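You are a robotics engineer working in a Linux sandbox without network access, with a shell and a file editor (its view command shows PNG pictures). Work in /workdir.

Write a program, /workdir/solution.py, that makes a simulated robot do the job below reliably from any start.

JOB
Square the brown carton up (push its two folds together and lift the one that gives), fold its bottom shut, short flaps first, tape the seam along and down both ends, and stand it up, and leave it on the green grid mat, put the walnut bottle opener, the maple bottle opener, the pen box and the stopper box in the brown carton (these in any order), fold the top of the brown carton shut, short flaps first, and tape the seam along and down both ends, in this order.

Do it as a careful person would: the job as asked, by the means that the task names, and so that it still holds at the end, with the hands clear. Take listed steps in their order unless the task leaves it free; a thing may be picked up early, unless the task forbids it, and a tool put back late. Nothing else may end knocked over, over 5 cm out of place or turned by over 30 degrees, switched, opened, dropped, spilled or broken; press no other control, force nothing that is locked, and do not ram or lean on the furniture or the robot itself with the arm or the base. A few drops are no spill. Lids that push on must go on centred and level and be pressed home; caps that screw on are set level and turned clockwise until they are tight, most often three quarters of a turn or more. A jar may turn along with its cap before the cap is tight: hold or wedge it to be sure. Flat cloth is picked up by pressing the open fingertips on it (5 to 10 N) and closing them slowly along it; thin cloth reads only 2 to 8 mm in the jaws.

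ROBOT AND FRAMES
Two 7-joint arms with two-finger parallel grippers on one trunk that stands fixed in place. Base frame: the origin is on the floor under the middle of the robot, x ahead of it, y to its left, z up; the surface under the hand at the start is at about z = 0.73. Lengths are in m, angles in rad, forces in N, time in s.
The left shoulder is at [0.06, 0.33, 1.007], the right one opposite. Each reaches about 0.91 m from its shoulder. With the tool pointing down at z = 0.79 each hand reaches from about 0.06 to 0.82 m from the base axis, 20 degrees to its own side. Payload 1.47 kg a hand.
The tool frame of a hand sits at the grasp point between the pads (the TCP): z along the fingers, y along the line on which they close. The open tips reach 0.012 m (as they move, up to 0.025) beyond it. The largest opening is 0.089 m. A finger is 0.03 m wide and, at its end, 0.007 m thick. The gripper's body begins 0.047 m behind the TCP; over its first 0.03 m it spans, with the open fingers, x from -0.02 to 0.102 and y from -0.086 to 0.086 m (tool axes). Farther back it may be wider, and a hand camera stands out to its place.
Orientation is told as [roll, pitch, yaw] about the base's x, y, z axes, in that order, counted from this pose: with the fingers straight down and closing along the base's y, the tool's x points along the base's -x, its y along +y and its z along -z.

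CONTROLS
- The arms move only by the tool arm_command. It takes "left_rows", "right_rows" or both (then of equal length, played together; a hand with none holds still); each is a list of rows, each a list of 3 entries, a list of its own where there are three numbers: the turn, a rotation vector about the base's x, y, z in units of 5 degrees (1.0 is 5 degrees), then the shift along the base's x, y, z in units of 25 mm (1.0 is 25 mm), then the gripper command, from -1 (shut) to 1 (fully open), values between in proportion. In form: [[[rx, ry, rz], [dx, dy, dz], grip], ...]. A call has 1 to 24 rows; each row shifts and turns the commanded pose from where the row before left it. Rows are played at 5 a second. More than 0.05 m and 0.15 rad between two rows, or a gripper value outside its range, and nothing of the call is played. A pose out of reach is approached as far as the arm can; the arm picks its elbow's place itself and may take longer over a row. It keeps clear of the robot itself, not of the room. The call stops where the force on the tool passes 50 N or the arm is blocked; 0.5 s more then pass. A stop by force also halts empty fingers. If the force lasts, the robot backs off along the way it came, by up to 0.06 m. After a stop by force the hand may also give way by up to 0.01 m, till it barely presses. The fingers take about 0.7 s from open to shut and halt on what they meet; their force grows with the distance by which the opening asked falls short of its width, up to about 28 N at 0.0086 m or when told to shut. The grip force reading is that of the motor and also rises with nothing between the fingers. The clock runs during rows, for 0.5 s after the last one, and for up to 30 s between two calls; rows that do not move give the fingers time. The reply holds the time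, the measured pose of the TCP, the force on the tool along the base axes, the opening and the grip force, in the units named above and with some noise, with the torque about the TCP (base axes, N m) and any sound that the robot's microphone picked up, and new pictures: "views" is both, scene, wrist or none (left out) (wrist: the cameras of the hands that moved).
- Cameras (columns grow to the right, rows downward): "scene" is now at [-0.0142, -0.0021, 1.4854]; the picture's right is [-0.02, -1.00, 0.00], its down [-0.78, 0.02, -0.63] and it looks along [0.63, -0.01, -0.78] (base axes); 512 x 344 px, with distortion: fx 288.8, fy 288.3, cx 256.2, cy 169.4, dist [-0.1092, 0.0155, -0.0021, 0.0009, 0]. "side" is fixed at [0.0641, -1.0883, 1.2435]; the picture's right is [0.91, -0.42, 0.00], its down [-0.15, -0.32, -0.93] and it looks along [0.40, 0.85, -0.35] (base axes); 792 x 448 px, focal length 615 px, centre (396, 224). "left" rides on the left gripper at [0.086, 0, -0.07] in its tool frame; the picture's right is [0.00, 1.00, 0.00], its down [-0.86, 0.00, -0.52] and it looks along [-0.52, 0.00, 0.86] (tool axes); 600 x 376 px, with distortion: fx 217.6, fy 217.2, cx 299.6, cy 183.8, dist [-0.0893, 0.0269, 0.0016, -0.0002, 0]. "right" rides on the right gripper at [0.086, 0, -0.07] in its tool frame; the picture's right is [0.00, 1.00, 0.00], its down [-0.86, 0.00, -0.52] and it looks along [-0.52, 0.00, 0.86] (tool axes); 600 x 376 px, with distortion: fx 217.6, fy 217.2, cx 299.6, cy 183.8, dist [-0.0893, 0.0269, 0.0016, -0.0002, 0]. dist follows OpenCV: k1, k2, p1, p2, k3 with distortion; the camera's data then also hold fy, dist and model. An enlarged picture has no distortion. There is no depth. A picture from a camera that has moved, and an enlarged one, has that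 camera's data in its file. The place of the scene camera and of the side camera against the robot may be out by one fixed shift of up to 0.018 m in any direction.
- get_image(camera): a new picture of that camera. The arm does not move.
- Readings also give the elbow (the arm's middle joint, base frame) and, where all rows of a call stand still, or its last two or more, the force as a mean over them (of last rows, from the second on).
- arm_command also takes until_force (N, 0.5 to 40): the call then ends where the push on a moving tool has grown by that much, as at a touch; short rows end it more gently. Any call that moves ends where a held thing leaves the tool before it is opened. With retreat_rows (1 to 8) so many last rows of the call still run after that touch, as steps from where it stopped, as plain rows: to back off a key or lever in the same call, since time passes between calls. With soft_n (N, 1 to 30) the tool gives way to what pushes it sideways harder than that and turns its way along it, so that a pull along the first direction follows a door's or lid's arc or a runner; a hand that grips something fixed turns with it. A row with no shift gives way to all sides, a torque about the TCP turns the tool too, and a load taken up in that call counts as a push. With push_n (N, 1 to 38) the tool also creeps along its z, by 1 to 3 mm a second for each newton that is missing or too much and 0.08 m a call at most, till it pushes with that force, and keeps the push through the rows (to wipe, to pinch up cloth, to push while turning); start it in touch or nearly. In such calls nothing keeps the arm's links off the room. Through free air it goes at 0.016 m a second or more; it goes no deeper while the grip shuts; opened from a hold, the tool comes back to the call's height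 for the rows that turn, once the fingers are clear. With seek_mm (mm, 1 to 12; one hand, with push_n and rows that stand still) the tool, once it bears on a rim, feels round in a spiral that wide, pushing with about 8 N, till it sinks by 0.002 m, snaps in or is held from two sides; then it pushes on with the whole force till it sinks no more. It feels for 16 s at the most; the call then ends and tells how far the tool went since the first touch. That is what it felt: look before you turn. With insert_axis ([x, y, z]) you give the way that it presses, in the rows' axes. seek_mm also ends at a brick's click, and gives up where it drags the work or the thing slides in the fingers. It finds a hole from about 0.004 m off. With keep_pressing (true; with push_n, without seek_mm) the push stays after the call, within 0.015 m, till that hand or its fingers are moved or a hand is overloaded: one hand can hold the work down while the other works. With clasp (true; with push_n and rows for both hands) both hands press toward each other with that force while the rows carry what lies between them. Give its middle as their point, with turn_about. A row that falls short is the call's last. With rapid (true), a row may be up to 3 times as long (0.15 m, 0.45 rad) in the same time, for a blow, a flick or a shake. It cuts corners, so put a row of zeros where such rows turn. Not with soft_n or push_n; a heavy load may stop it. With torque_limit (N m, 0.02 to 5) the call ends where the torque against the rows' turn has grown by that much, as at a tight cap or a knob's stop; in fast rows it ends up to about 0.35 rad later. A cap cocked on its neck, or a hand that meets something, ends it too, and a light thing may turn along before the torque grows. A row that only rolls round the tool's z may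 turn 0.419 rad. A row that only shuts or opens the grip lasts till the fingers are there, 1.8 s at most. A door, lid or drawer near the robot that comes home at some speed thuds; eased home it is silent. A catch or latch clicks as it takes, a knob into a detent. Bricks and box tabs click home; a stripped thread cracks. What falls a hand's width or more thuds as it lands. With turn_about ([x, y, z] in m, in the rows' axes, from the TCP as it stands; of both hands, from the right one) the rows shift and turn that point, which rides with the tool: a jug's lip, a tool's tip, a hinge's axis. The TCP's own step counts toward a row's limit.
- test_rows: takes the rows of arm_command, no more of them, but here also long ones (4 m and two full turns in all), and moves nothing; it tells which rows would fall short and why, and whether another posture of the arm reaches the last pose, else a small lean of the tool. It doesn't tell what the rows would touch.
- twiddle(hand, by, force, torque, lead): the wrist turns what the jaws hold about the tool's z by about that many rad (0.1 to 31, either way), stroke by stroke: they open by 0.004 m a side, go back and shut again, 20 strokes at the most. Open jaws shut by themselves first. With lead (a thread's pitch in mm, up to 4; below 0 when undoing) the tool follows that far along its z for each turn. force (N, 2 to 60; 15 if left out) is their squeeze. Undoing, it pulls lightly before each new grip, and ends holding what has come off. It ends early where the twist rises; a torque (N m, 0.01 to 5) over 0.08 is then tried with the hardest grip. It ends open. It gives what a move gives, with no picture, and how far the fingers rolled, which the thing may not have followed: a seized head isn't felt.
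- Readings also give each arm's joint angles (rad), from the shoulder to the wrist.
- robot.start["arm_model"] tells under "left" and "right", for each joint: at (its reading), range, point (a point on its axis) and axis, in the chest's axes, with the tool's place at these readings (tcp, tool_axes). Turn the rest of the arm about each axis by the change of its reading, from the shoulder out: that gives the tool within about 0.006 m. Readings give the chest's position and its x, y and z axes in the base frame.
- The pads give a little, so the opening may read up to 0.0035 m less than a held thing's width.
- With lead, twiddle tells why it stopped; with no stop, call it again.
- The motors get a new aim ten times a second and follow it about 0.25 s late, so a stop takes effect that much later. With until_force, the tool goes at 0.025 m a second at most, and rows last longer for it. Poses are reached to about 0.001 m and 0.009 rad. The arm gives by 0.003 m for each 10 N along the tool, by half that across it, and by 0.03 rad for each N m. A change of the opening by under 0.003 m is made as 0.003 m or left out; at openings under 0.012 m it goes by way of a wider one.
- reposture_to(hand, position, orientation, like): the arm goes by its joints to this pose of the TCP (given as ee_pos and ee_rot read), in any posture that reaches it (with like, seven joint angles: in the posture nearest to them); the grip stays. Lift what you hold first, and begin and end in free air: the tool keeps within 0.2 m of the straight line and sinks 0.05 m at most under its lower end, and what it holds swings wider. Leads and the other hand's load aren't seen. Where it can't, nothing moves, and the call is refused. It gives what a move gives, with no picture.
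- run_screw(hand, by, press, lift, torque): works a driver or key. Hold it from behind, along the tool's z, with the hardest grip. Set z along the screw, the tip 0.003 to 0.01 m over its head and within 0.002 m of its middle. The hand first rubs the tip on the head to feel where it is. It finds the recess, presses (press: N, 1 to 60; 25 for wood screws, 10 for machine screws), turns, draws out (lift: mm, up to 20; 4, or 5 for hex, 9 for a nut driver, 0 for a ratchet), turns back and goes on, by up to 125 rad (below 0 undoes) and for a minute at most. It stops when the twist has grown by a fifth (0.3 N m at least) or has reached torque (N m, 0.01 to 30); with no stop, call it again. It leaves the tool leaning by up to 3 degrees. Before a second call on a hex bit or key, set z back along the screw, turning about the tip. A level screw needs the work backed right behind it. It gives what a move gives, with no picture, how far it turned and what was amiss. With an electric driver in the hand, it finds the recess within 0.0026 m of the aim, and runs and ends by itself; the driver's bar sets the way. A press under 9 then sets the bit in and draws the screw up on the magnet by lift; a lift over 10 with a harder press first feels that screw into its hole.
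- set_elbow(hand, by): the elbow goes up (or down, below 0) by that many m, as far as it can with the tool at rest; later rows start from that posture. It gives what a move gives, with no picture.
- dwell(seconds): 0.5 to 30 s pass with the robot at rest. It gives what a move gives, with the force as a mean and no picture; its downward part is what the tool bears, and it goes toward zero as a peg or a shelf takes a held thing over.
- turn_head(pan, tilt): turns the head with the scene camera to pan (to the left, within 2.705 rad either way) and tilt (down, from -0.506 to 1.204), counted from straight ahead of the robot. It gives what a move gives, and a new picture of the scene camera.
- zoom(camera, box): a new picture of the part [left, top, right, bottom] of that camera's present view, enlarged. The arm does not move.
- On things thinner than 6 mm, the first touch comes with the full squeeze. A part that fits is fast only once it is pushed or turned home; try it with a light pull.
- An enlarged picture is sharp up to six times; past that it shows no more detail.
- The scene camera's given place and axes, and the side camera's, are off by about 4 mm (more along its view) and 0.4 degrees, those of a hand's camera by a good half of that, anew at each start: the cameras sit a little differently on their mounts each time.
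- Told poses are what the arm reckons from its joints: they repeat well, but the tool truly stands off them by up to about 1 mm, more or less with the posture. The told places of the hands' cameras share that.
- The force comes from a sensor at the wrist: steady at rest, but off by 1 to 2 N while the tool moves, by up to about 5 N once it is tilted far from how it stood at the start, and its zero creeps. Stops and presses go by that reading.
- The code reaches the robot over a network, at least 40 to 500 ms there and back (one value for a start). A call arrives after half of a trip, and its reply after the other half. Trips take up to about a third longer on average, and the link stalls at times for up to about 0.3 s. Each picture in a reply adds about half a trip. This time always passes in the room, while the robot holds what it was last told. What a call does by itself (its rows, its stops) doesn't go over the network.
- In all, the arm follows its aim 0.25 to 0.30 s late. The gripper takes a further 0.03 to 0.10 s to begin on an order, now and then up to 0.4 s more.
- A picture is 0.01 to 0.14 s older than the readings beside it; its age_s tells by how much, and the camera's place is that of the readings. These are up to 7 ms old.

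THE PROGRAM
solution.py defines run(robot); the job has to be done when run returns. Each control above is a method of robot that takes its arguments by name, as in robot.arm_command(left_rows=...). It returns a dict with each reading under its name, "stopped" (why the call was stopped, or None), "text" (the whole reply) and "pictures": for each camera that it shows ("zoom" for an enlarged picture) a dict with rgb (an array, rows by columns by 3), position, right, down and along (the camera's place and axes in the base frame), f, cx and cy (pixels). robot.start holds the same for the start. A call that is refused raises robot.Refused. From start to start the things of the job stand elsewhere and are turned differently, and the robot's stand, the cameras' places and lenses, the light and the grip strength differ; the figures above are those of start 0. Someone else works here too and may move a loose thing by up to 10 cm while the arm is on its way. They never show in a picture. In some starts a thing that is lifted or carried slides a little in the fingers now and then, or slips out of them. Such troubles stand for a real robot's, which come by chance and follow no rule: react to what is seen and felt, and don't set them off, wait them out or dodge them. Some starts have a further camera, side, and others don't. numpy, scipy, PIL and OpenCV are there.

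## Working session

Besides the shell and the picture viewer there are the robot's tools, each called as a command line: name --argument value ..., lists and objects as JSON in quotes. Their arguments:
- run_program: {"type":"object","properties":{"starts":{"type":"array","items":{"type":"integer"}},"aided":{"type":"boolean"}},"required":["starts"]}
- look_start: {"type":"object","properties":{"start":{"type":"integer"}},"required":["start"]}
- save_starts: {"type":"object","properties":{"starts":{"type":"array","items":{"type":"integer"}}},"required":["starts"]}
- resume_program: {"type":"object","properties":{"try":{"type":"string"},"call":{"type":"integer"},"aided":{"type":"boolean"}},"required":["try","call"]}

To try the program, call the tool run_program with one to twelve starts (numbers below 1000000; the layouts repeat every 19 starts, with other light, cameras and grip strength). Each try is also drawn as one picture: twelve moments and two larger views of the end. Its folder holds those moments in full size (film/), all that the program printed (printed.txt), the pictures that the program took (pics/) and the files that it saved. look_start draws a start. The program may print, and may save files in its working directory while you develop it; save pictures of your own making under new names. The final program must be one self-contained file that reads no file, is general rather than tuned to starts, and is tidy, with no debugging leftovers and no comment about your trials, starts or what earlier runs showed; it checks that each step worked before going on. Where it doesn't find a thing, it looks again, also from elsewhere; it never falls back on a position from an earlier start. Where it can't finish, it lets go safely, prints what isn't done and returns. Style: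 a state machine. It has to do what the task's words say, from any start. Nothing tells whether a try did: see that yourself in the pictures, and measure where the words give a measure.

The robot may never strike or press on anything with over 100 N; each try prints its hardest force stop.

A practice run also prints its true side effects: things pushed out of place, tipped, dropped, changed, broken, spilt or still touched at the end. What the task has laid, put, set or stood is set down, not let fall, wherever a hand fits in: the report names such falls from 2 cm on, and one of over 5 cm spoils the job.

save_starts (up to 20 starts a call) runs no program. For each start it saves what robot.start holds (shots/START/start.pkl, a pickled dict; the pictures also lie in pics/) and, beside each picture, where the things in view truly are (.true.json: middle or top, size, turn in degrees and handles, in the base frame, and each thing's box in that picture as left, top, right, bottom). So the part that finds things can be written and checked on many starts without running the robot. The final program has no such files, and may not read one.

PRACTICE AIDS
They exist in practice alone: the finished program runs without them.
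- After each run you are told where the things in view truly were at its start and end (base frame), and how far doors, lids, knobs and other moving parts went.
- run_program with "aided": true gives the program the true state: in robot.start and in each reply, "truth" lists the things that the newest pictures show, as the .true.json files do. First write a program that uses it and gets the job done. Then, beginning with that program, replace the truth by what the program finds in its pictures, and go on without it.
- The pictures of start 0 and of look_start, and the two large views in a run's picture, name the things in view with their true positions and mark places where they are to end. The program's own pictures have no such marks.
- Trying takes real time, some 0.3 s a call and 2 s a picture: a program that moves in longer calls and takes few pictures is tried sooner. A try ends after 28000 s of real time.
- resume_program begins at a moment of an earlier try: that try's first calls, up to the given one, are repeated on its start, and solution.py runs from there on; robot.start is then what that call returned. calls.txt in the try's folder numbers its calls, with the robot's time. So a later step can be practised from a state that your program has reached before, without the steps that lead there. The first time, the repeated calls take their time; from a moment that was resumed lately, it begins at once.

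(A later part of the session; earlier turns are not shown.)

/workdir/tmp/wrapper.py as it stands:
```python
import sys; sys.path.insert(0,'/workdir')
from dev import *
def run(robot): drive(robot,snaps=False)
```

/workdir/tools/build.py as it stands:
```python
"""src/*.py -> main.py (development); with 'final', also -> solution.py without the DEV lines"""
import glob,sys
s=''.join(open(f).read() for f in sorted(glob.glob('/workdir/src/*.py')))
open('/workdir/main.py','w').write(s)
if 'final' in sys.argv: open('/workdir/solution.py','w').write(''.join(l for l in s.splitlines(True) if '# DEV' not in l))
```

run_program --starts '[58,60,61,62,63,65,66,68,72,74]' --aided false

```text
start 58: the program ran to its end; ended at 855 s after 325 calls; force stops 0; side effects: none; picture: runs/060_start58/film.png
truly, at the start (base frame, m): brown carton middle [0.494, -0.11, 0.732], turned -74.0 degrees; green grid mat top [0.538, -0.21, 0.73], turned -90.0 degrees; walnut bottle opener middle [0.477, 0.09, 0.741], turned -67.0 degrees; brown carton inside top [0.453, -0.121, 0.808], turned -74.0 degrees; maple bottle opener middle [0.51, 0.238, 0.741], turned 153.0 degrees; pen box middle [0.648, 0.09, 0.743], turned 175.0 degrees; stopper box middle [0.744, 0.119, 0.749], turned -105.0 degrees; brown carton back wall middle [0.535, -0.254, 0.741], turned to 178.0 degrees (shut 90.0, open 0.0); brown carton right wall middle [0.544, -0.288, 0.734], turned to 2.0 degrees (shut 90.0, open 0.0); brown carton right bottom flap middle [0.465, -0.31, 0.734], turned to -0.0 degrees (shut 90.0, open 0.0); brown carton back bottom flap middle [0.452, -0.278, 0.741], turned to 0.0 degrees (shut 90.0, open 0.0); brown carton right top flap middle [0.624, -0.266,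 0.734], turned to -0.0 degrees (shut 90.0, open 0.0); brown carton back top flap middle [0.618, -0.231, 0.741], turned to 0.0 degrees (shut 90.0, open 0.0); brown carton front bottom flap middle [0.411, -0.134, 0.732], turned to 0.0 degrees (shut 90.0, open 0.0); red tape gun middle [0.611, -0.561, 0.759], turned 12.0 degrees; brown carton front top flap middle [0.577, -0.086, 0.732], turned to 0.0 degrees (shut 90.0, open 0.0)
truly, at the end (base frame, m): brown carton middle [0.621, -0.135, 0.78], turned -78.0 degrees; green grid mat top [0.538, -0.21, 0.73], turned -90.0 degrees; walnut bottle opener middle [0.542, -0.194, 0.77], turned -162.0 degrees; brown carton inside top [0.546, -0.151, 0.738], turned -78.0 degrees; maple bottle opener middle [0.542, -0.195, 0.748], turned 19.0 degrees; pen box middle [0.537, -0.18, 0.794], turned -161.0 degrees; stopper box middle [0.564, -0.099, 0.756], turned 106.0 degrees; catcher bottom middle [0.588, 0.627, 0.762], turned -90.0 degrees
truly, parts that move: brown carton back wall turns from 90 (shut) to 0 (open) degrees: 178 at the start, 45 to 178 on the way, 90.2 at the end; brown carton right wall turns from 90 (shut) to 0 (open) degrees: 2 at the start, 2 to 135 on the way, 89.8 at the end; brown carton right bottom flap turns from 90 (shut) to 0 (open) degrees: -0 at the start, -0.4 to 91.1 on the way, 89.7 at the end; brown carton back bottom flap turns from 90 (shut) to 0 (open) degrees: 0 at the start, -14.3 to 90.3 on the way, 90 at the end; brown carton right top flap turns from 90 (shut) to 0 (open) degrees: -0 at the start, -0 to 91 on the way, 89.9 at the end; brown carton back top flap turns from 90 (shut) to 0 (open) degrees: 0 at the start, -1.7 to 90.3 on the way, 90.2 at the end; brown carton front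 bottom flap turns from 90 (shut) to 0 (open) degrees: 0 at the start, 0 to 90.3 on the way, 90 at the end; brown carton front top flap turns from 90 (shut) to 0 (open) degrees: 0 at the start, -1.6 to 90.3 on the way, 90.2 at the end
The job is done.

start 60: the program ran to its end; ended at 753 s after 334 calls; force stops 0; side effects: none; picture: runs/060_start60/film.png
truly, at the start (base frame, m): brown carton middle [0.53, -0.025, 0.732], turned -68.0 degrees; green grid mat top [0.538, -0.11, 0.73], turned -90.0 degrees; walnut bottle opener middle [0.499, 0.157, 0.741], turned -81.0 degrees; brown carton inside top [0.491, -0.041, 0.808], turned -68.0 degrees; maple bottle opener middle [0.472, 0.258, 0.741], turned -93.0 degrees; pen box middle [0.603, 0.205, 0.743], turned -180.0 degrees; stopper box middle [0.685, 0.183, 0.749], turned -121.0 degrees; brown carton back bottom flap middle [0.506, -0.196, 0.741], turned to 0.0 degrees (shut 90.0, open 0.0); brown carton front bottom flap middle [0.45, -0.057, 0.732], turned to 0.0 degrees (shut 90.0, open 0.0); brown carton back wall middle [0.586, -0.164, 0.741], turned to 178.0 degrees (shut 90.0, open 0.0); brown carton left bottom flap middle [0.441, -0.023, 0.738], turned to 0.0 degrees (shut 90.0, open 0.0); brown carton left wall middle [0.517, 0.007, 0.738], turned to 2.0 degrees (shut 90.0, open 0.0); brown carton back top flap middle [0.666, -0.132, 0.741], turned to 0.0 degrees (shut 90.0, open 0.0); red tape gun middle [0.588, -0.381, 0.759], turned 5.0 degrees; brown carton front top flap middle [0.61, 0.007, 0.732], turned to 0.0 degrees (shut 90.0, open 0.0); brown carton left top flap middle [0.594, 0.038, 0.738], turned to 0.0 degrees (shut 90.0, open 0.0)
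truly, at the end (base frame, m): brown carton middle [0.619, -0.127, 0.78], turned -77.0 degrees; green grid mat top [0.538, -0.11, 0.73], turned -90.0 degrees; walnut bottle opener middle [0.542, -0.185, 0.77], turned -160.0 degrees; brown carton inside top [0.545, -0.144, 0.738], turned -77.0 degrees; maple bottle opener middle [0.544, -0.186, 0.748], turned -158.0 degrees; pen box middle [0.538, -0.171, 0.794], turned -160.0 degrees; stopper box middle [0.567, -0.085, 0.756], turned 109.0 degrees
truly, parts that move: brown carton back bottom flap turns from 90 (shut) to 0 (open) degrees: 0 at the start, -13.9 to 90.3 on the way, 90 at the end; brown carton front bottom flap turns from 90 (shut) to 0 (open) degrees: 0 at the start, 0 to 90.3 on the way, 90 at the end; brown carton back wall turns from 90 (shut) to 0 (open) degrees: 178 at the start, 45 to 178 on the way, 90.2 at the end; brown carton left bottom flap turns from 90 (shut) to 0 (open) degrees: 0 at the start, 0 to 90 on the way, 89.7 at the end; brown carton left wall turns from 90 (shut) to 0 (open) degrees: 2 at the start, 2 to 135 on the way, 89.8 at the end; brown carton back top flap turns from 90 (shut) to 0 (open) degrees: 0 at the start, -1.6 to 90.3 on the way, 90.2 at the end; brown carton front top flap turns from 90 (shut) to 0 (open) degrees: 0 at the start, -1.3 to 90.3 on the way, 90.2 at the end; brown carton left top flap turns from 90 (shut) to 0 (open) degrees: 0 at the start, -1.2 to 90 on the way, 89.9 at the end
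The job is done.

start 61: the program ran to its end; ended at 801 s after 331 calls; force stops 0; side effects: none; picture: runs/060_start61/film.png
truly, at the start (base frame, m): brown carton middle [0.538, 0.015, 0.732], turned -90.0 degrees; green grid mat top [0.538, -0.06, 0.73], turned -90.0 degrees; walnut bottle opener middle [0.473, 0.205, 0.741], turned -90.0 degrees; brown carton inside top [0.496, 0.015, 0.808], turned -90.0 degrees; maple bottle opener middle [0.433, 0.366, 0.741], turned -88.0 degrees; pen box middle [0.603, 0.255, 0.743], turned -180.0 degrees; stopper box middle [0.693, 0.27, 0.749], turned -122.0 degrees; brown carton back bottom flap middle [0.452, -0.135, 0.741], turned to 0.0 degrees (shut 90.0, open 0.0); brown carton front bottom flap middle [0.452, 0.015, 0.732], turned to 0.0 degrees (shut 90.0, open 0.0); brown carton back wall middle [0.538, -0.135, 0.741], turned to 178.0 degrees (shut 90.0, open 0.0); brown carton left bottom flap middle [0.456, 0.05, 0.738], turned to 0.0 degrees (shut 90.0, open 0.0); brown carton right bottom flap middle [0.456, -0.17, 0.734], turned to -0.0 degrees (shut 90.0, open 0.0); brown carton left wall middle [0.538, 0.05, 0.738], turned to 2.0 degrees (shut 90.0, open 0.0); brown carton back top flap middle [0.624, -0.135, 0.741], turned to 0.0 degrees (shut 90.0, open 0.0); brown carton front top flap middle [0.624, 0.015, 0.732], turned to 0.0 degrees (shut 90.0, open 0.0); brown carton left top flap middle [0.62, 0.05, 0.738], turned to 0.0 degrees (shut 90.0, open 0.0)
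truly, at the end (base frame, m): brown carton middle [0.624, -0.086, 0.78], turned -78.0 degrees; green grid mat top [0.538, -0.06, 0.73], turned -90.0 degrees; walnut bottle opener middle [0.548, -0.144, 0.77], turned -160.0 degrees; brown carton inside top [0.549, -0.101, 0.738], turned -78.0 degrees; maple bottle opener middle [0.548, -0.146, 0.748], turned -160.0 degrees; pen box middle [0.541, -0.129, 0.794], turned -161.0 degrees; stopper box middle [0.573, -0.046, 0.756], turned 109.0 degrees
truly, parts that move: brown carton back bottom flap turns from 90 (shut) to 0 (open) degrees: 0 at the start, -14.1 to 90.3 on the way, 90 at the end; brown carton front bottom flap turns from 90 (shut) to 0 (open) degrees: 0 at the start, 0 to 90.3 on the way, 90 at the end; brown carton back wall turns from 90 (shut) to 0 (open) degrees: 178 at the start, 45.5 to 178 on the way, 90.3 at the end; brown carton left bottom flap turns from 90 (shut) to 0 (open) degrees: 0 at the start, -0.4 to 90.8 on the way, 89.7 at the end; brown carton right bottom flap turns from 90 (shut) to 0 (open) degrees: -0 at the start, -0.6 to 90.6 on the way, 89.7 at the end; brown carton left wall turns from 90 (shut) to 0 (open) degrees: 2 at the start, 2 to 134.5 on the way, 89.7 at the end; brown carton back top flap turns from 90 (shut) to 0 (open) degrees: 0 at the start, -1.6 to 90.3 on the way, 90.2 at the end; brown carton front top flap turns from 90 (shut) to 0 (open) degrees: 0 at the start, -1.5 to 90.3 on the way, 90.2 at the end
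The job is done.

start 62: the program ran to its end; ended at 308 s after 126 calls; force stops 0; side effects: none; picture: runs/060_start62/film.png
truly, at the start (base frame, m): brown carton middle [0.538, -0.135, 0.732], turned -90.0 degrees; green grid mat top [0.538, -0.21, 0.73], turned -90.0 degrees; walnut bottle opener middle [0.45, 0.056, 0.741], turned 98.0 degrees; brown carton inside top [0.496, -0.135, 0.808], turned -90.0 degrees; maple bottle opener middle [0.453, 0.193, 0.741], turned -171.0 degrees; pen box middle [0.637, 0.089, 0.743], turned -74.0 degrees; stopper box middle [0.71, 0.175, 0.749], turned 7.0 degrees; brown carton back bottom flap middle [0.452, -0.285, 0.741], turned to 0.0 degrees (shut 90.0, open 0.0); brown carton front bottom flap middle [0.452, -0.135, 0.732], turned to 0.0 degrees (shut 90.0, open 0.0); brown carton left bottom flap middle [0.456, -0.1, 0.738], turned to 0.0 degrees (shut 90.0, open 0.0); brown carton right bottom flap middle [0.456, -0.32, 0.734], turned to -0.0 degrees (shut 90.0, open 0.0); brown carton back wall middle [0.538, -0.285, 0.741], turned to 178.0 degrees (shut 90.0, open 0.0); brown carton left wall middle [0.538, -0.1, 0.738], turned to 2.0 degrees (shut 90.0, open 0.0); brown carton right wall middle [0.538, -0.32, 0.734], turned to 2.0 degrees (shut 90.0, open 0.0); brown carton back top flap middle [0.624, -0.285, 0.741], turned to 0.0 degrees (shut 90.0, open 0.0); brown carton front top flap middle [0.624, -0.135, 0.732], turned to 0.0 degrees (shut 90.0, open 0.0)
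truly, at the end (base frame, m): brown carton middle [0.471, -0.15, 0.854], turned -78.0 degrees; green grid mat top [0.538, -0.21, 0.73], turned -90.0 degrees; walnut bottle opener middle [0.45, 0.056, 0.741], turned 98.0 degrees; brown carton inside top [0.546, -0.135, 0.896], turned -78.0 degrees; maple bottle opener middle [0.453, 0.193, 0.741], turned -171.0 degrees; pen box middle [0.637, 0.089, 0.743], turned -74.0 degrees; stopper box middle [0.71, 0.175, 0.749], turned 7.0 degrees; catcher bottom middle [0.588, 0.627, 0.762], turned -90.0 degrees
truly, parts that move: brown carton back bottom flap turns from 90 (shut) to 0 (open) degrees: 0 at the start, -15 to 90.3 on the way, 51.6 at the end; brown carton front bottom flap turns from 90 (shut) to 0 (open) degrees: 0 at the start, 0 to 90.3 on the way, 51.6 at the end; brown carton left bottom flap turns from 90 (shut) to 0 (open) degrees: 0 at the start, 0 to 90.8 on the way, 87.1 at the end; brown carton right bottom flap turns from 90 (shut) to 0 (open) degrees: -0 at the start, -0.3 to 91 on the way, 87.1 at the end; brown carton back wall turns from 90 (shut) to 0 (open) degrees: 178 at the start, 45 to 178 on the way, 90.1 at the end; brown carton left wall turns from 90 (shut) to 0 (open) degrees: 2 at the start, 2 to 135 on the way, 89.9 at the end; brown carton right wall turns from 90 (shut) to 0 (open) degrees: 2 at the start, 2 to 135 on the way, 89.9 at the end; brown carton back top flap turns from 90 (shut) to 0 (open) degrees: 0 at the start, 0 to 1.9 on the way, 0.7 at the end
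first_end: the tape gun slipped out of the right hand
take_gun: the right hand fell short by 0.053 m
take_gun: the right hand fell short by 0.053 m
take_gun: the right hand fell short by 0.053 m
take_gun: the right hand fell short by 0.054 m
take_gun: the right hand fell short by 0.053 m
take_gun: the right hand fell short by 0.053 m
Not done: fold and tape its bottom; stand it up on the mat; put the maple bottle opener in; put the stopper box in; put the walnut bottle opener in; put the pen box in; fold and tape its top; leave the tape gun in its place

start 63: the program ran to its end; ended at 924 s after 438 calls; force stops 0; side effects: none; picture: runs/060_start63/film.png
truly, at the start (base frame, m): brown carton middle [0.548, -0.13, 0.732], turned -67.0 degrees; green grid mat top [0.538, -0.21, 0.73], turned -90.0 degrees; walnut bottle opener middle [0.474, 0.089, 0.741], turned -154.0 degrees; brown carton inside top [0.509, -0.147, 0.808], turned -67.0 degrees; maple bottle opener middle [0.463, 0.24, 0.741], turned 170.0 degrees; pen box middle [0.575, 0.112, 0.743], turned -167.0 degrees; stopper box middle [0.829, 0.031, 0.749], turned -12.0 degrees; brown carton left bottom flap middle [0.458, -0.13, 0.738], turned to 0.0 degrees (shut 90.0, open 0.0); brown carton left top flap middle [0.61, -0.066, 0.738], turned to 0.0 degrees (shut 90.0, open 0.0); brown carton front bottom flap middle [0.468, -0.164, 0.732], turned to 0.0 degrees (shut 90.0, open 0.0); brown carton left wall middle [0.534, -0.098, 0.738], turned to 2.0 degrees (shut 90.0, open 0.0); brown carton back bottom flap middle [0.526, -0.302, 0.741], turned to 0.0 degrees (shut 90.0, open 0.0); brown carton front top flap middle [0.628, -0.097, 0.732], turned to 0.0 degrees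 (shut 90.0, open 0.0); brown carton right bottom flap middle [0.544, -0.333, 0.734], turned to -0.0 degrees (shut 90.0, open 0.0); brown carton back wall middle [0.606, -0.268, 0.741], turned to 178.0 degrees (shut 90.0, open 0.0); brown carton back top flap middle [0.686, -0.235, 0.741], turned to 0.0 degrees (shut 90.0, open 0.0)
truly, at the end (base frame, m): brown carton middle [0.613, -0.131, 0.78], turned -77.0 degrees; green grid mat top [0.538, -0.21, 0.73], turned -90.0 degrees; walnut bottle opener middle [0.537, -0.192, 0.77], turned -159.0 degrees; brown carton inside top [0.538, -0.149, 0.738], turned -77.0 degrees; maple bottle opener middle [0.537, -0.193, 0.748], turned -160.0 degrees; pen box middle [0.53, -0.178, 0.794], turned -160.0 degrees; stopper box middle [0.56, -0.09, 0.756], turned 110.0 degrees; red tape gun middle [0.538, -0.479, 0.759], turned -4.0 degrees; catcher bottom middle [0.588, 0.627, 0.762], turned -90.0 degrees
truly, parts that move: brown carton left bottom flap turns from 90 (shut) to 0 (open) degrees: 0 at the start, -0.5 to 90 on the way, 89.7 at the end; brown carton left top flap turns from 90 (shut) to 0 (open) degrees: 0 at the start, -1.4 to 90.4 on the way, 89.9 at the end; brown carton front bottom flap turns from 90 (shut) to 0 (open) degrees: 0 at the start, 0 to 90.3 on the way, 90 at the end; brown carton left wall turns from 90 (shut) to 0 (open) degrees: 2 at the start, 2 to 135 on the way, 89.9 at the end; brown carton back bottom flap turns from 90 (shut) to 0 (open) degrees: 0 at the start, -10.7 to 90.3 on the way, 90 at the end; brown carton front top flap turns from 90 (shut) to 0 (open) degrees: 0 at the start, -1.1 to 90.3 on the way, 90.2 at the end; brown carton right bottom flap turns from 90 (shut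) to 0 (open) degrees: -0 at the start, -0 to 91.6 on the way, 89.7 at the end; brown carton back wall turns from 90 (shut) to 0 (open) degrees: 178 at the start, 45 to 178 on the way, 90.1 at the end
pick: the left hand did not get hold of the stopper box
take_gun: the tape gun has turned in the fingers
take_gun: the tape gun is not in the fingers as it should be
take_gun: the tape gun is not in the fingers as it should be
The job is done.

start 65: the program ran to its end; ended at 778 s after 338 calls; force stops 0; side effects: none; picture: runs/060_start65/film.png
truly, at the start (base frame, m): brown carton middle [0.506, -0.077, 0.732], turned -78.0 degrees; green grid mat top [0.588, -0.16, 0.73], turned -90.0 degrees; walnut bottle opener middle [0.638, 0.102, 0.741], turned -171.0 degrees; brown carton inside top [0.465, -0.086, 0.808], turned -78.0 degrees; maple bottle opener middle [0.474, 0.156, 0.741], turned -179.0 degrees; pen box middle [0.723, 0.275, 0.743], turned -102.0 degrees; stopper box middle [0.577, 0.287, 0.749], turned -58.0 degrees; brown carton back bottom flap middle [0.454, -0.242, 0.741], turned to 0.0 degrees (shut 90.0, open 0.0); brown carton right bottom flap middle [0.465, -0.276, 0.734], turned to -0.0 degrees (shut 90.0, open 0.0); brown carton back wall middle [0.538, -0.223, 0.741], turned to 178.0 degrees (shut 90.0, open 0.0); brown carton front bottom flap middle [0.422, -0.096, 0.732], turned to 0.0 degrees (shut 90.0, open 0.0); brown carton left bottom flap middle [0.418, -0.061, 0.738], turned to 0.0 degrees (shut 90.0, open 0.0); brown carton right wall middle [0.546, -0.258, 0.734], turned to 2.0 degrees (shut 90.0, open 0.0); brown carton left wall middle [0.498, -0.043, 0.738], turned to 2.0 degrees (shut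 90.0, open 0.0); brown carton back top flap middle [0.623, -0.205, 0.741], turned to 0.0 degrees (shut 90.0, open 0.0); catcher bottom middle [0.638, 0.677, 0.762], turned -90.0 degrees
truly, at the end (base frame, m): brown carton middle [0.607, -0.134, 0.78], turned -76.0 degrees; green grid mat top [0.588, -0.16, 0.73], turned -90.0 degrees; walnut bottle opener middle [0.531, -0.197, 0.77], turned -159.0 degrees; brown carton inside top [0.533, -0.153, 0.738], turned -76.0 degrees; maple bottle opener middle [0.531, -0.197, 0.748], turned -158.0 degrees; pen box middle [0.525, -0.181, 0.794], turned -158.0 degrees; stopper box middle [0.553, -0.096, 0.756], turned -69.0 degrees
truly, parts that move: brown carton back bottom flap turns from 90 (shut) to 0 (open) degrees: 0 at the start, -14.2 to 90.3 on the way, 90 at the end; brown carton right bottom flap turns from 90 (shut) to 0 (open) degrees: -0 at the start, -0.6 to 91.2 on the way, 89.7 at the end; brown carton back wall turns from 90 (shut) to 0 (open) degrees: 178 at the start, 45 to 178 on the way, 90.3 at the end; brown carton front bottom flap turns from 90 (shut) to 0 (open) degrees: 0 at the start, 0 to 90.3 on the way, 90 at the end; brown carton left bottom flap turns from 90 (shut) to 0 (open) degrees: 0 at the start, -0.3 to 90 on the way, 89.7 at the end; brown carton right wall turns from 90 (shut) to 0 (open) degrees: 2 at the start, 2 to 135 on the way, 89.7 at the end; brown carton left wall turns from 90 (shut) to 0 (open) degrees: 2 at the start, 2 to 135 on the way, 89.7 at the end; brown carton back top flap turns from 90 (shut) to 0 (open) degrees: 0 at the start, -1.9 to 90.3 on the way, 90.2 at the end
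pick: the left hand did not get hold of the pen box
The job is done.

start 66: the program ran to its end; ended at 776 s after 358 calls; force stops 0; side effects: none; picture: runs/060_start66/film.png
truly, at the start (base frame, m): brown carton middle [0.545, -0.201, 0.732], turned -94.0 degrees; green grid mat top [0.538, -0.26, 0.73], turned -90.0 degrees; walnut bottle opener middle [0.472, 0.018, 0.741], turned -94.0 degrees; brown carton inside top [0.503, -0.198, 0.808], turned -94.0 degrees; maple bottle opener middle [0.509, 0.13, 0.741], turned -18.0 degrees; pen box middle [0.616, 0.041, 0.743], turned 180.0 degrees; stopper box middle [0.7, 0.08, 0.749], turned -99.0 degrees; brown carton back bottom flap middle [0.448, -0.344, 0.741], turned to 0.0 degrees (shut 90.0, open 0.0); brown carton right bottom flap middle [0.449, -0.379, 0.734], turned to -0.0 degrees (shut 90.0, open 0.0); brown carton back wall middle [0.534, -0.351, 0.741], turned to 178.0 degrees (shut 90.0, open 0.0); brown carton right wall middle [0.531, -0.386, 0.734], turned to 2.0 degrees (shut 90.0, open 0.0); brown carton front bottom flap middle [0.459, -0.194, 0.732], turned to 0.0 degrees (shut 90.0, open 0.0); brown carton left bottom flap middle [0.466, -0.16, 0.738], turned to 0.0 degrees (shut 90.0, open 0.0); brown carton back top flap middle [0.62, -0.357, 0.741], turned to 0.0 degrees (shut 90.0, open 0.0); brown carton right top flap middle [0.613, -0.392, 0.734], turned to -0.0 degrees (shut 90.0, open 0.0); brown carton left wall middle [0.548, -0.166, 0.738], turned to 2.0 degrees (shut 90.0, open 0.0)
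truly, at the end (base frame, m): brown carton middle [0.628, -0.153, 0.78], turned -78.0 degrees; green grid mat top [0.538, -0.26, 0.73], turned -90.0 degrees; walnut bottle opener middle [0.551, -0.207, 0.77], turned -160.0 degrees; brown carton inside top [0.553, -0.169, 0.738], turned -78.0 degrees; maple bottle opener middle [0.547, -0.21, 0.748], turned 18.0 degrees; pen box middle [0.544, -0.188, 0.793], turned -160.0 degrees; stopper box middle [0.573, -0.109, 0.756], turned 111.0 degrees; red tape gun middle [0.559, -0.558, 0.759], turned 1.0 degrees; catcher bottom middle [0.588, 0.577, 0.762], turned -90.0 degrees; notched catcher side middle [0.588, 0.625, 0.766], turned -90.0 degrees; notched catcher side middle [0.588, 0.673, 0.766], turned -90.0 degrees
truly, parts that move: brown carton back bottom flap turns from 90 (shut) to 0 (open) degrees: 0 at the start, -14.2 to 90.3 on the way, 90 at the end; brown carton right bottom flap turns from 90 (shut) to 0 (open) degrees: -0 at the start, -0.3 to 91.4 on the way, 89.7 at the end; brown carton back wall turns from 90 (shut) to 0 (open) degrees: 178 at the start, 46.1 to 178 on the way, 90.3 at the end; brown carton right wall turns from 90 (shut) to 0 (open) degrees: 2 at the start, 2 to 133.9 on the way, 89.7 at the end; brown carton front bottom flap turns from 90 (shut) to 0 (open) degrees: 0 at the start, 0 to 90.3 on the way, 90 at the end; brown carton left bottom flap turns from 90 (shut) to 0 (open) degrees: 0 at the start, 0 to 91.5 on the way, 89.7 at the end; brown carton back top flap turns from 90 (shut) to 0 (open) degrees: 0 at the start, -1.4 to 90.3 on the way, 90.2 at the end; brown carton right top flap turns from 90 (shut) to 0 (open) degrees: -0 at the start, -0 to 92.8 on the way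, 89.9 at the end
stow: the pen box slipped out of the left hand
The job is done.

start 68: the program ran to its end; ended at 819 s after 326 calls; force stops 0; side effects: none; picture: runs/060_start68/film.png
truly, at the start (base frame, m): brown carton middle [0.538, 0.015, 0.732], turned -90.0 degrees; green grid mat top [0.538, -0.06, 0.73], turned -90.0 degrees; walnut bottle opener middle [0.473, 0.205, 0.741], turned -90.0 degrees; brown carton inside top [0.496, 0.015, 0.808], turned -90.0 degrees; maple bottle opener middle [0.619, 0.257, 0.741], turned -126.0 degrees; pen box middle [0.458, 0.369, 0.743], turned -96.0 degrees; stopper box middle [0.756, 0.285, 0.749], turned -48.0 degrees; brown carton back bottom flap middle [0.452, -0.135, 0.741], turned to 0.0 degrees (shut 90.0, open 0.0); brown carton left bottom flap middle [0.456, 0.05, 0.738], turned to 0.0 degrees (shut 90.0, open 0.0); brown carton right bottom flap middle [0.456, -0.17, 0.734], turned to -0.0 degrees (shut 90.0, open 0.0); brown carton left wall middle [0.538, 0.05, 0.738], turned to 2.0 degrees (shut 90.0, open 0.0); brown carton back wall middle [0.538, -0.135, 0.741], turned to 178.0 degrees (shut 90.0, open 0.0); brown carton front bottom flap middle [0.452, 0.015, 0.732], turned to 0.0 degrees (shut 90.0, open 0.0); brown carton right wall middle [0.538, -0.17, 0.734], turned to 2.0 degrees (shut 90.0, open 0.0); brown carton left top flap middle [0.62, 0.05, 0.738], turned to 0.0 degrees (shut 90.0, open 0.0); brown carton back top flap middle [0.624, -0.135, 0.741], turned to 0.0 degrees (shut 90.0, open 0.0)
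truly, at the end (base frame, m): brown carton middle [0.614, -0.084, 0.78], turned -77.0 degrees; green grid mat top [0.538, -0.06, 0.73], turned -90.0 degrees; walnut bottle opener middle [0.539, -0.144, 0.77], turned -160.0 degrees; brown carton inside top [0.539, -0.101, 0.738], turned -77.0 degrees; maple bottle opener middle [0.539, -0.145, 0.748], turned -158.0 degrees; pen box middle [0.531, -0.13, 0.794], turned -160.0 degrees; stopper box middle [0.559, -0.045, 0.756], turned 110.0 degrees
truly, parts that move: brown carton back bottom flap turns from 90 (shut) to 0 (open) degrees: 0 at the start, -14.3 to 90.3 on the way, 90 at the end; brown carton left bottom flap turns from 90 (shut) to 0 (open) degrees: 0 at the start, 0 to 90.9 on the way, 89.7 at the end; brown carton right bottom flap turns from 90 (shut) to 0 (open) degrees: -0 at the start, -0.4 to 90.9 on the way, 89.7 at the end; brown carton left wall turns from 90 (shut) to 0 (open) degrees: 2 at the start, 2 to 135 on the way, 89.8 at the end; brown carton back wall turns from 90 (shut) to 0 (open) degrees: 178 at the start, 45 to 178 on the way, 90.2 at the end; brown carton front bottom flap turns from 90 (shut) to 0 (open) degrees: 0 at the start, 0 to 90.3 on the way, 90 at the end; brown carton right wall turns from 90 (shut) to 0 (open) degrees: 2 at the start, 2 to 135 on the way, 89.8 at the end; brown carton left top flap turns from 90 (shut) to 0 (open) degrees: 0 at the start, -1.4 to 91.2 on the way, 89.9 at the end
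The job is done.

start 72: the program ran to its end; ended at 1120 s after 504 calls; force stops 1, the hardest at 50 N; side effects: none; picture: runs/060_start72/film.png
truly, at the start (base frame, m): brown carton middle [0.588, -0.135, 0.732], turned -90.0 degrees; green grid mat top [0.588, -0.21, 0.73], turned -90.0 degrees; walnut bottle opener middle [0.578, 0.137, 0.741], turned -4.0 degrees; brown carton inside top [0.546, -0.135, 0.808], turned -90.0 degrees; maple bottle opener middle [0.493, 0.168, 0.741], turned -161.0 degrees; pen box middle [0.653, 0.105, 0.743], turned -180.0 degrees; stopper box middle [0.766, 0.155, 0.749], turned -45.0 degrees; brown carton back bottom flap middle [0.502, -0.285, 0.741], turned to 0.0 degrees (shut 90.0, open 0.0); brown carton right bottom flap middle [0.506, -0.32, 0.734], turned to -0.0 degrees (shut 90.0, open 0.0); brown carton back wall middle [0.588, -0.285, 0.741], turned to 178.0 degrees (shut 90.0, open 0.0); brown carton front bottom flap middle [0.502, -0.135, 0.732], turned to 0.0 degrees (shut 90.0, open 0.0); brown carton right wall middle [0.588, -0.32, 0.734], turned to 2.0 degrees (shut 90.0, open 0.0); brown carton left bottom flap middle [0.506, -0.1, 0.738], turned to 0.0 degrees (shut 90.0, open 0.0); brown carton left wall middle [0.588, -0.1, 0.738], turned to 2.0 degrees (shut 90.0, open 0.0); brown carton back top flap middle [0.674, -0.285, 0.741], turned to 0.0 degrees (shut 90.0, open 0.0); brown carton right top flap middle [0.67, -0.32, 0.734], turned to -0.0 degrees (shut 90.0, open 0.0)
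truly, at the end (base frame, m): brown carton middle [0.616, -0.13, 0.78], turned -76.0 degrees; green grid mat top [0.588, -0.21, 0.73], turned -90.0 degrees; walnut bottle opener middle [0.54, -0.189, 0.77], turned 17.0 degrees; brown carton inside top [0.542, -0.148, 0.738], turned -76.0 degrees; maple bottle opener middle [0.541, -0.191, 0.748], turned -159.0 degrees; pen box middle [0.536, -0.177, 0.794], turned -159.0 degrees; stopper box middle [0.562, -0.091, 0.756], turned -69.0 degrees
truly, parts that move: brown carton back bottom flap turns from 90 (shut) to 0 (open) degrees: 0 at the start, -12.1 to 90.3 on the way, 90 at the end; brown carton right bottom flap turns from 90 (shut) to 0 (open) degrees: -0 at the start, -0.8 to 91.2 on the way, 89.7 at the end; brown carton back wall turns from 90 (shut) to 0 (open) degrees: 178 at the start, 45 to 178 on the way, 90.1 at the end; brown carton front bottom flap turns from 90 (shut) to 0 (open) degrees: 0 at the start, 0 to 90.3 on the way, 90 at the end; brown carton right wall turns from 90 (shut) to 0 (open) degrees: 2 at the start, 2 to 135 on the way, 89.9 at the end; brown carton left bottom flap turns from 90 (shut) to 0 (open) degrees: 0 at the start, 0 to 90.2 on the way, 89.7 at the end; brown carton left wall turns from 90 (shut) to 0 (open) degrees: 2 at the start, 2 to 135 on the way, 89.9 at the end; brown carton back top flap turns from 90 (shut) to 0 (open) degrees: 0 at the start, -2.3 to 90.3 on the way, 90.2 at the end
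square: stopped in row 5 (left hand): the force on the tool passed its limit at 50 N (the readings are from after the stop); the commanded pose is now the measured one
square: the flat carton was not found
square: the flat carton was not found
square: the flat carton was not found
square: the flat carton was not found
square: the flat carton was not found
the tape does not cover the seam and both ends
The job is done.

start 74: the program ran to its end; ended at 803 s after 331 calls; force stops 0; side effects: none; picture: runs/060_start74/film.png
truly, at the start (base frame, m): brown carton middle [0.558, -0.138, 0.732], turned -100.0 degrees; green grid mat top [0.538, -0.21, 0.73], turned -90.0 degrees; walnut bottle opener middle [0.436, 0.069, 0.741], turned -105.0 degrees; brown carton inside top [0.516, -0.13, 0.808], turned -100.0 degrees; maple bottle opener middle [0.436, 0.166, 0.741], turned -80.0 degrees; pen box middle [0.614, 0.157, 0.743], turned 104.0 degrees; stopper box middle [0.677, 0.031, 0.749], turned -78.0 degrees; brown carton back bottom flap middle [0.447, -0.27, 0.741], turned to 0.0 degrees (shut 90.0, open 0.0); brown carton back wall middle [0.532, -0.285, 0.741], turned to 178.0 degrees (shut 90.0, open 0.0); brown carton right bottom flap middle [0.444, -0.306, 0.734], turned to -0.0 degrees (shut 90.0, open 0.0); brown carton front bottom flap middle [0.473, -0.123, 0.732], turned to 0.0 degrees (shut 90.0, open 0.0); brown carton left bottom flap middle [0.483, -0.089, 0.738], turned to 0.0 degrees (shut 90.0, open 0.0); brown carton left wall middle [0.564, -0.103, 0.738], turned to 2.0 degrees (shut 90.0, open 0.0); brown carton back top flap middle [0.617, -0.3, 0.741], turned to 0.0 degrees (shut 90.0, open 0.0); brown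 carton front top flap middle [0.643, -0.153, 0.732], turned to 0.0 degrees (shut 90.0, open 0.0); brown carton left top flap middle [0.645, -0.117, 0.738], turned to 0.0 degrees (shut 90.0, open 0.0)
truly, at the end (base frame, m): brown carton middle [0.612, -0.15, 0.78], turned -77.0 degrees; green grid mat top [0.538, -0.21, 0.73], turned -90.0 degrees; walnut bottle opener middle [0.538, -0.211, 0.77], turned -160.0 degrees; brown carton inside top [0.537, -0.167, 0.738], turned -77.0 degrees; maple bottle opener middle [0.537, -0.212, 0.748], turned -160.0 degrees; pen box middle [0.53, -0.197, 0.794], turned 20.0 degrees; stopper box middle [0.561, -0.109, 0.756], turned 109.0 degrees; red tape gun middle [0.562, -0.524, 0.759], turned 6.0 degrees; catcher bottom middle [0.588, 0.627, 0.762], turned -90.0 degrees
truly, parts that move: brown carton back bottom flap turns from 90 (shut) to 0 (open) degrees: 0 at the start, -14 to 90.3 on the way, 90 at the end; brown carton back wall turns from 90 (shut) to 0 (open) degrees: 178 at the start, 45 to 178 on the way, 90.2 at the end; brown carton right bottom flap turns from 90 (shut) to 0 (open) degrees: -0 at the start, -0.3 to 91.7 on the way, 89.7 at the end; brown carton front bottom flap turns from 90 (shut) to 0 (open) degrees: 0 at the start, 0 to 90.3 on the way, 90 at the end; brown carton left bottom flap turns from 90 (shut) to 0 (open) degrees: 0 at the start, -0.2 to 91.6 on the way, 89.7 at the end; brown carton left wall turns from 90 (shut) to 0 (open) degrees: 2 at the start, 2 to 135 on the way, 89.8 at the end; brown carton back top flap turns from 90 (shut) to 0 (open) degrees: 0 at the start, -2.6 to 90.3 on the way, 90.2 at the end; brown carton front top flap turns from 90 (shut) to 0 (open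) degrees: 0 at the start, -1.5 to 90.3 on the way, 90.2 at the end
The job is done.
```

View /workdir/runs/060_start62/film.png

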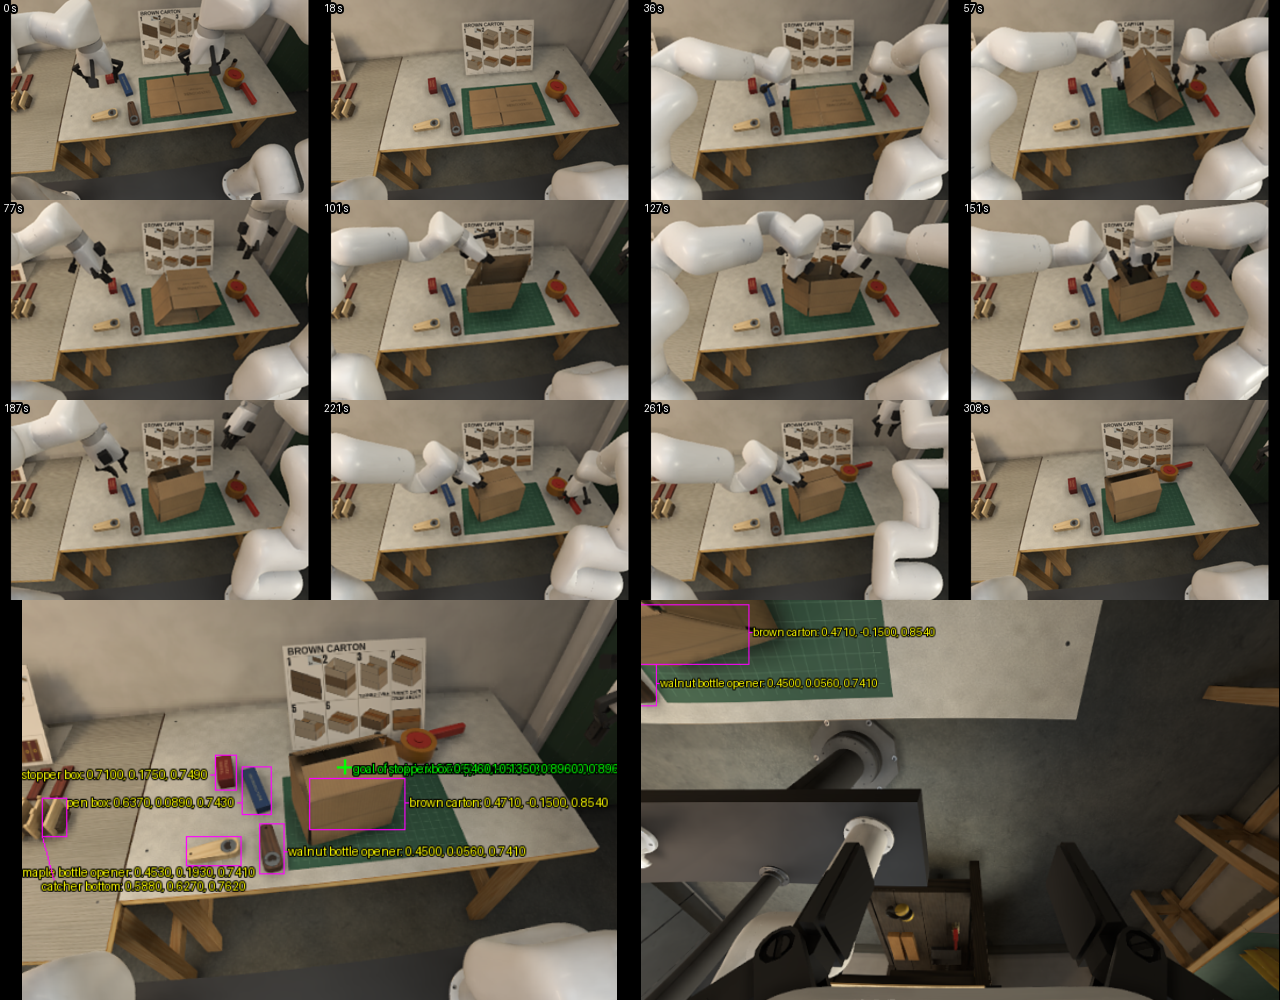

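View /workdir/runs/060_start72/film.png

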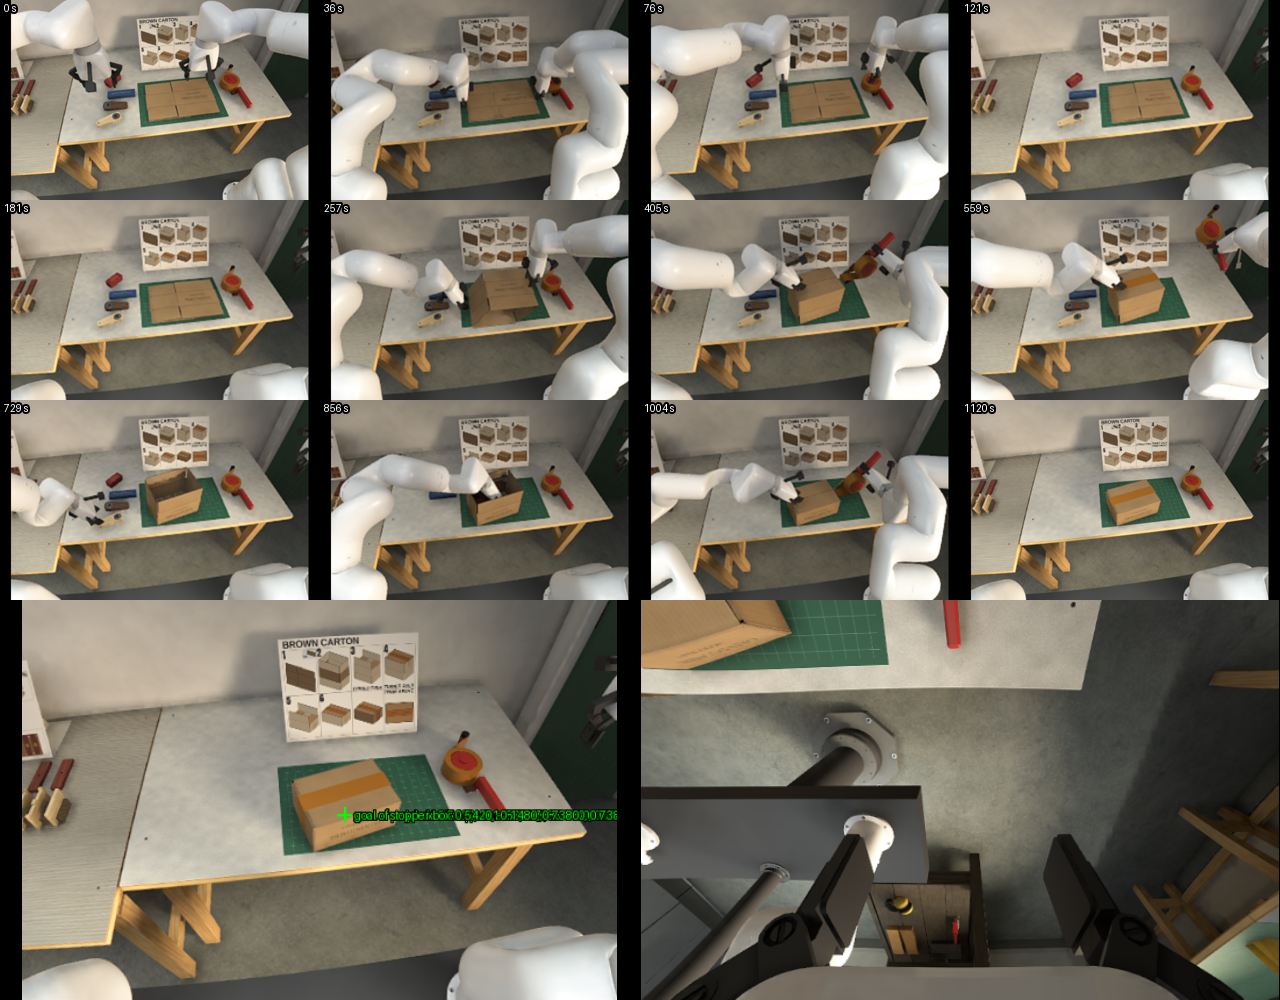

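```bash
cd /workdir
ls runs/060_start62 runs/060_start62/pics | head -60; tail -45 runs/060_start62/calls.txt | tr '\n' ';'
```

```text
runs/060_start62:
calls.txt
film
film.png
pics
printed.txt
solution.py

runs/060_start62/pics:
000_left.json
000_left.png
000_right.json
000_right.png
000_scene.json
000_scene.png
000_side.json
000_side.png
002_left.json
002_left.png
003_right.json
003_right.png
006_left.json
006_left.png
008_right.json
008_right.png
012_scene.json
012_scene.png
013_zoom.json
013_zoom.png
014_zoom.json
014_zoom.png
015_zoom.json
015_zoom.png
016_zoom.json
016_zoom.png
017_zoom.json
017_zoom.png
018_zoom.json
018_zoom.png
020_zoom.json
020_zoom.png
024_left.json
024_left.png
049_zoom.json
049_zoom.png
063_zoom.json
063_zoom.png
074_zoom.json
074_zoom.png
096_zoom.json
096_zoom.png
106_right.json
106_right.png
110_right.json
110_right.png
118_right.json
118_right.png
126_zoom.json
126_zoom.png
130_zoom.json
81 210.8 s get_image;82 213.7 s arm_command;83 216.9 s arm_command;84 219.1 s arm_command;85 219.4 s get_image;86 221.4 s arm_command;87 224.2 s arm_command;88 228.5 s arm_command;89 230.9 s reposture_to;90 232.8 s reposture_to;91 233.1 s get_image;92 236.5 s arm_command;93 238.6 s arm_command;94 241.2 s arm_command;95 243.1 s arm_command;96 246.6 s reposture_to;97 246.9 s zoom;98 250.4 s arm_command;99 252.4 s arm_command;100 255.2 s reposture_to;101 255.5 s zoom;102 259.0 s arm_command;103 260.9 s arm_command;104 263.6 s reposture_to;105 263.9 s zoom;106 267.7 s arm_command;107 269.5 s arm_command;108 272.3 s reposture_to;109 272.6 s zoom;110 276.9 s arm_command;111 278.7 s arm_command;112 282.3 s reposture_to;113 282.6 s zoom;114 286.2 s arm_command;115 287.8 s arm_command;116 290.6 s reposture_to;117 290.9 s zoom;118 294.5 s arm_command;119 296.1 s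 arm_command;120 298.9 s reposture_to;121 299.2 s zoom;122 302.3 s arm_command;123 304.4 s arm_command;124 307.1 s reposture_to;125 308.2 s reposture_to;
```

```bash
cd /workdir && cp tmp/wrapper.py solution.py && python3 tools/build.py
```

```text
(no output)
```

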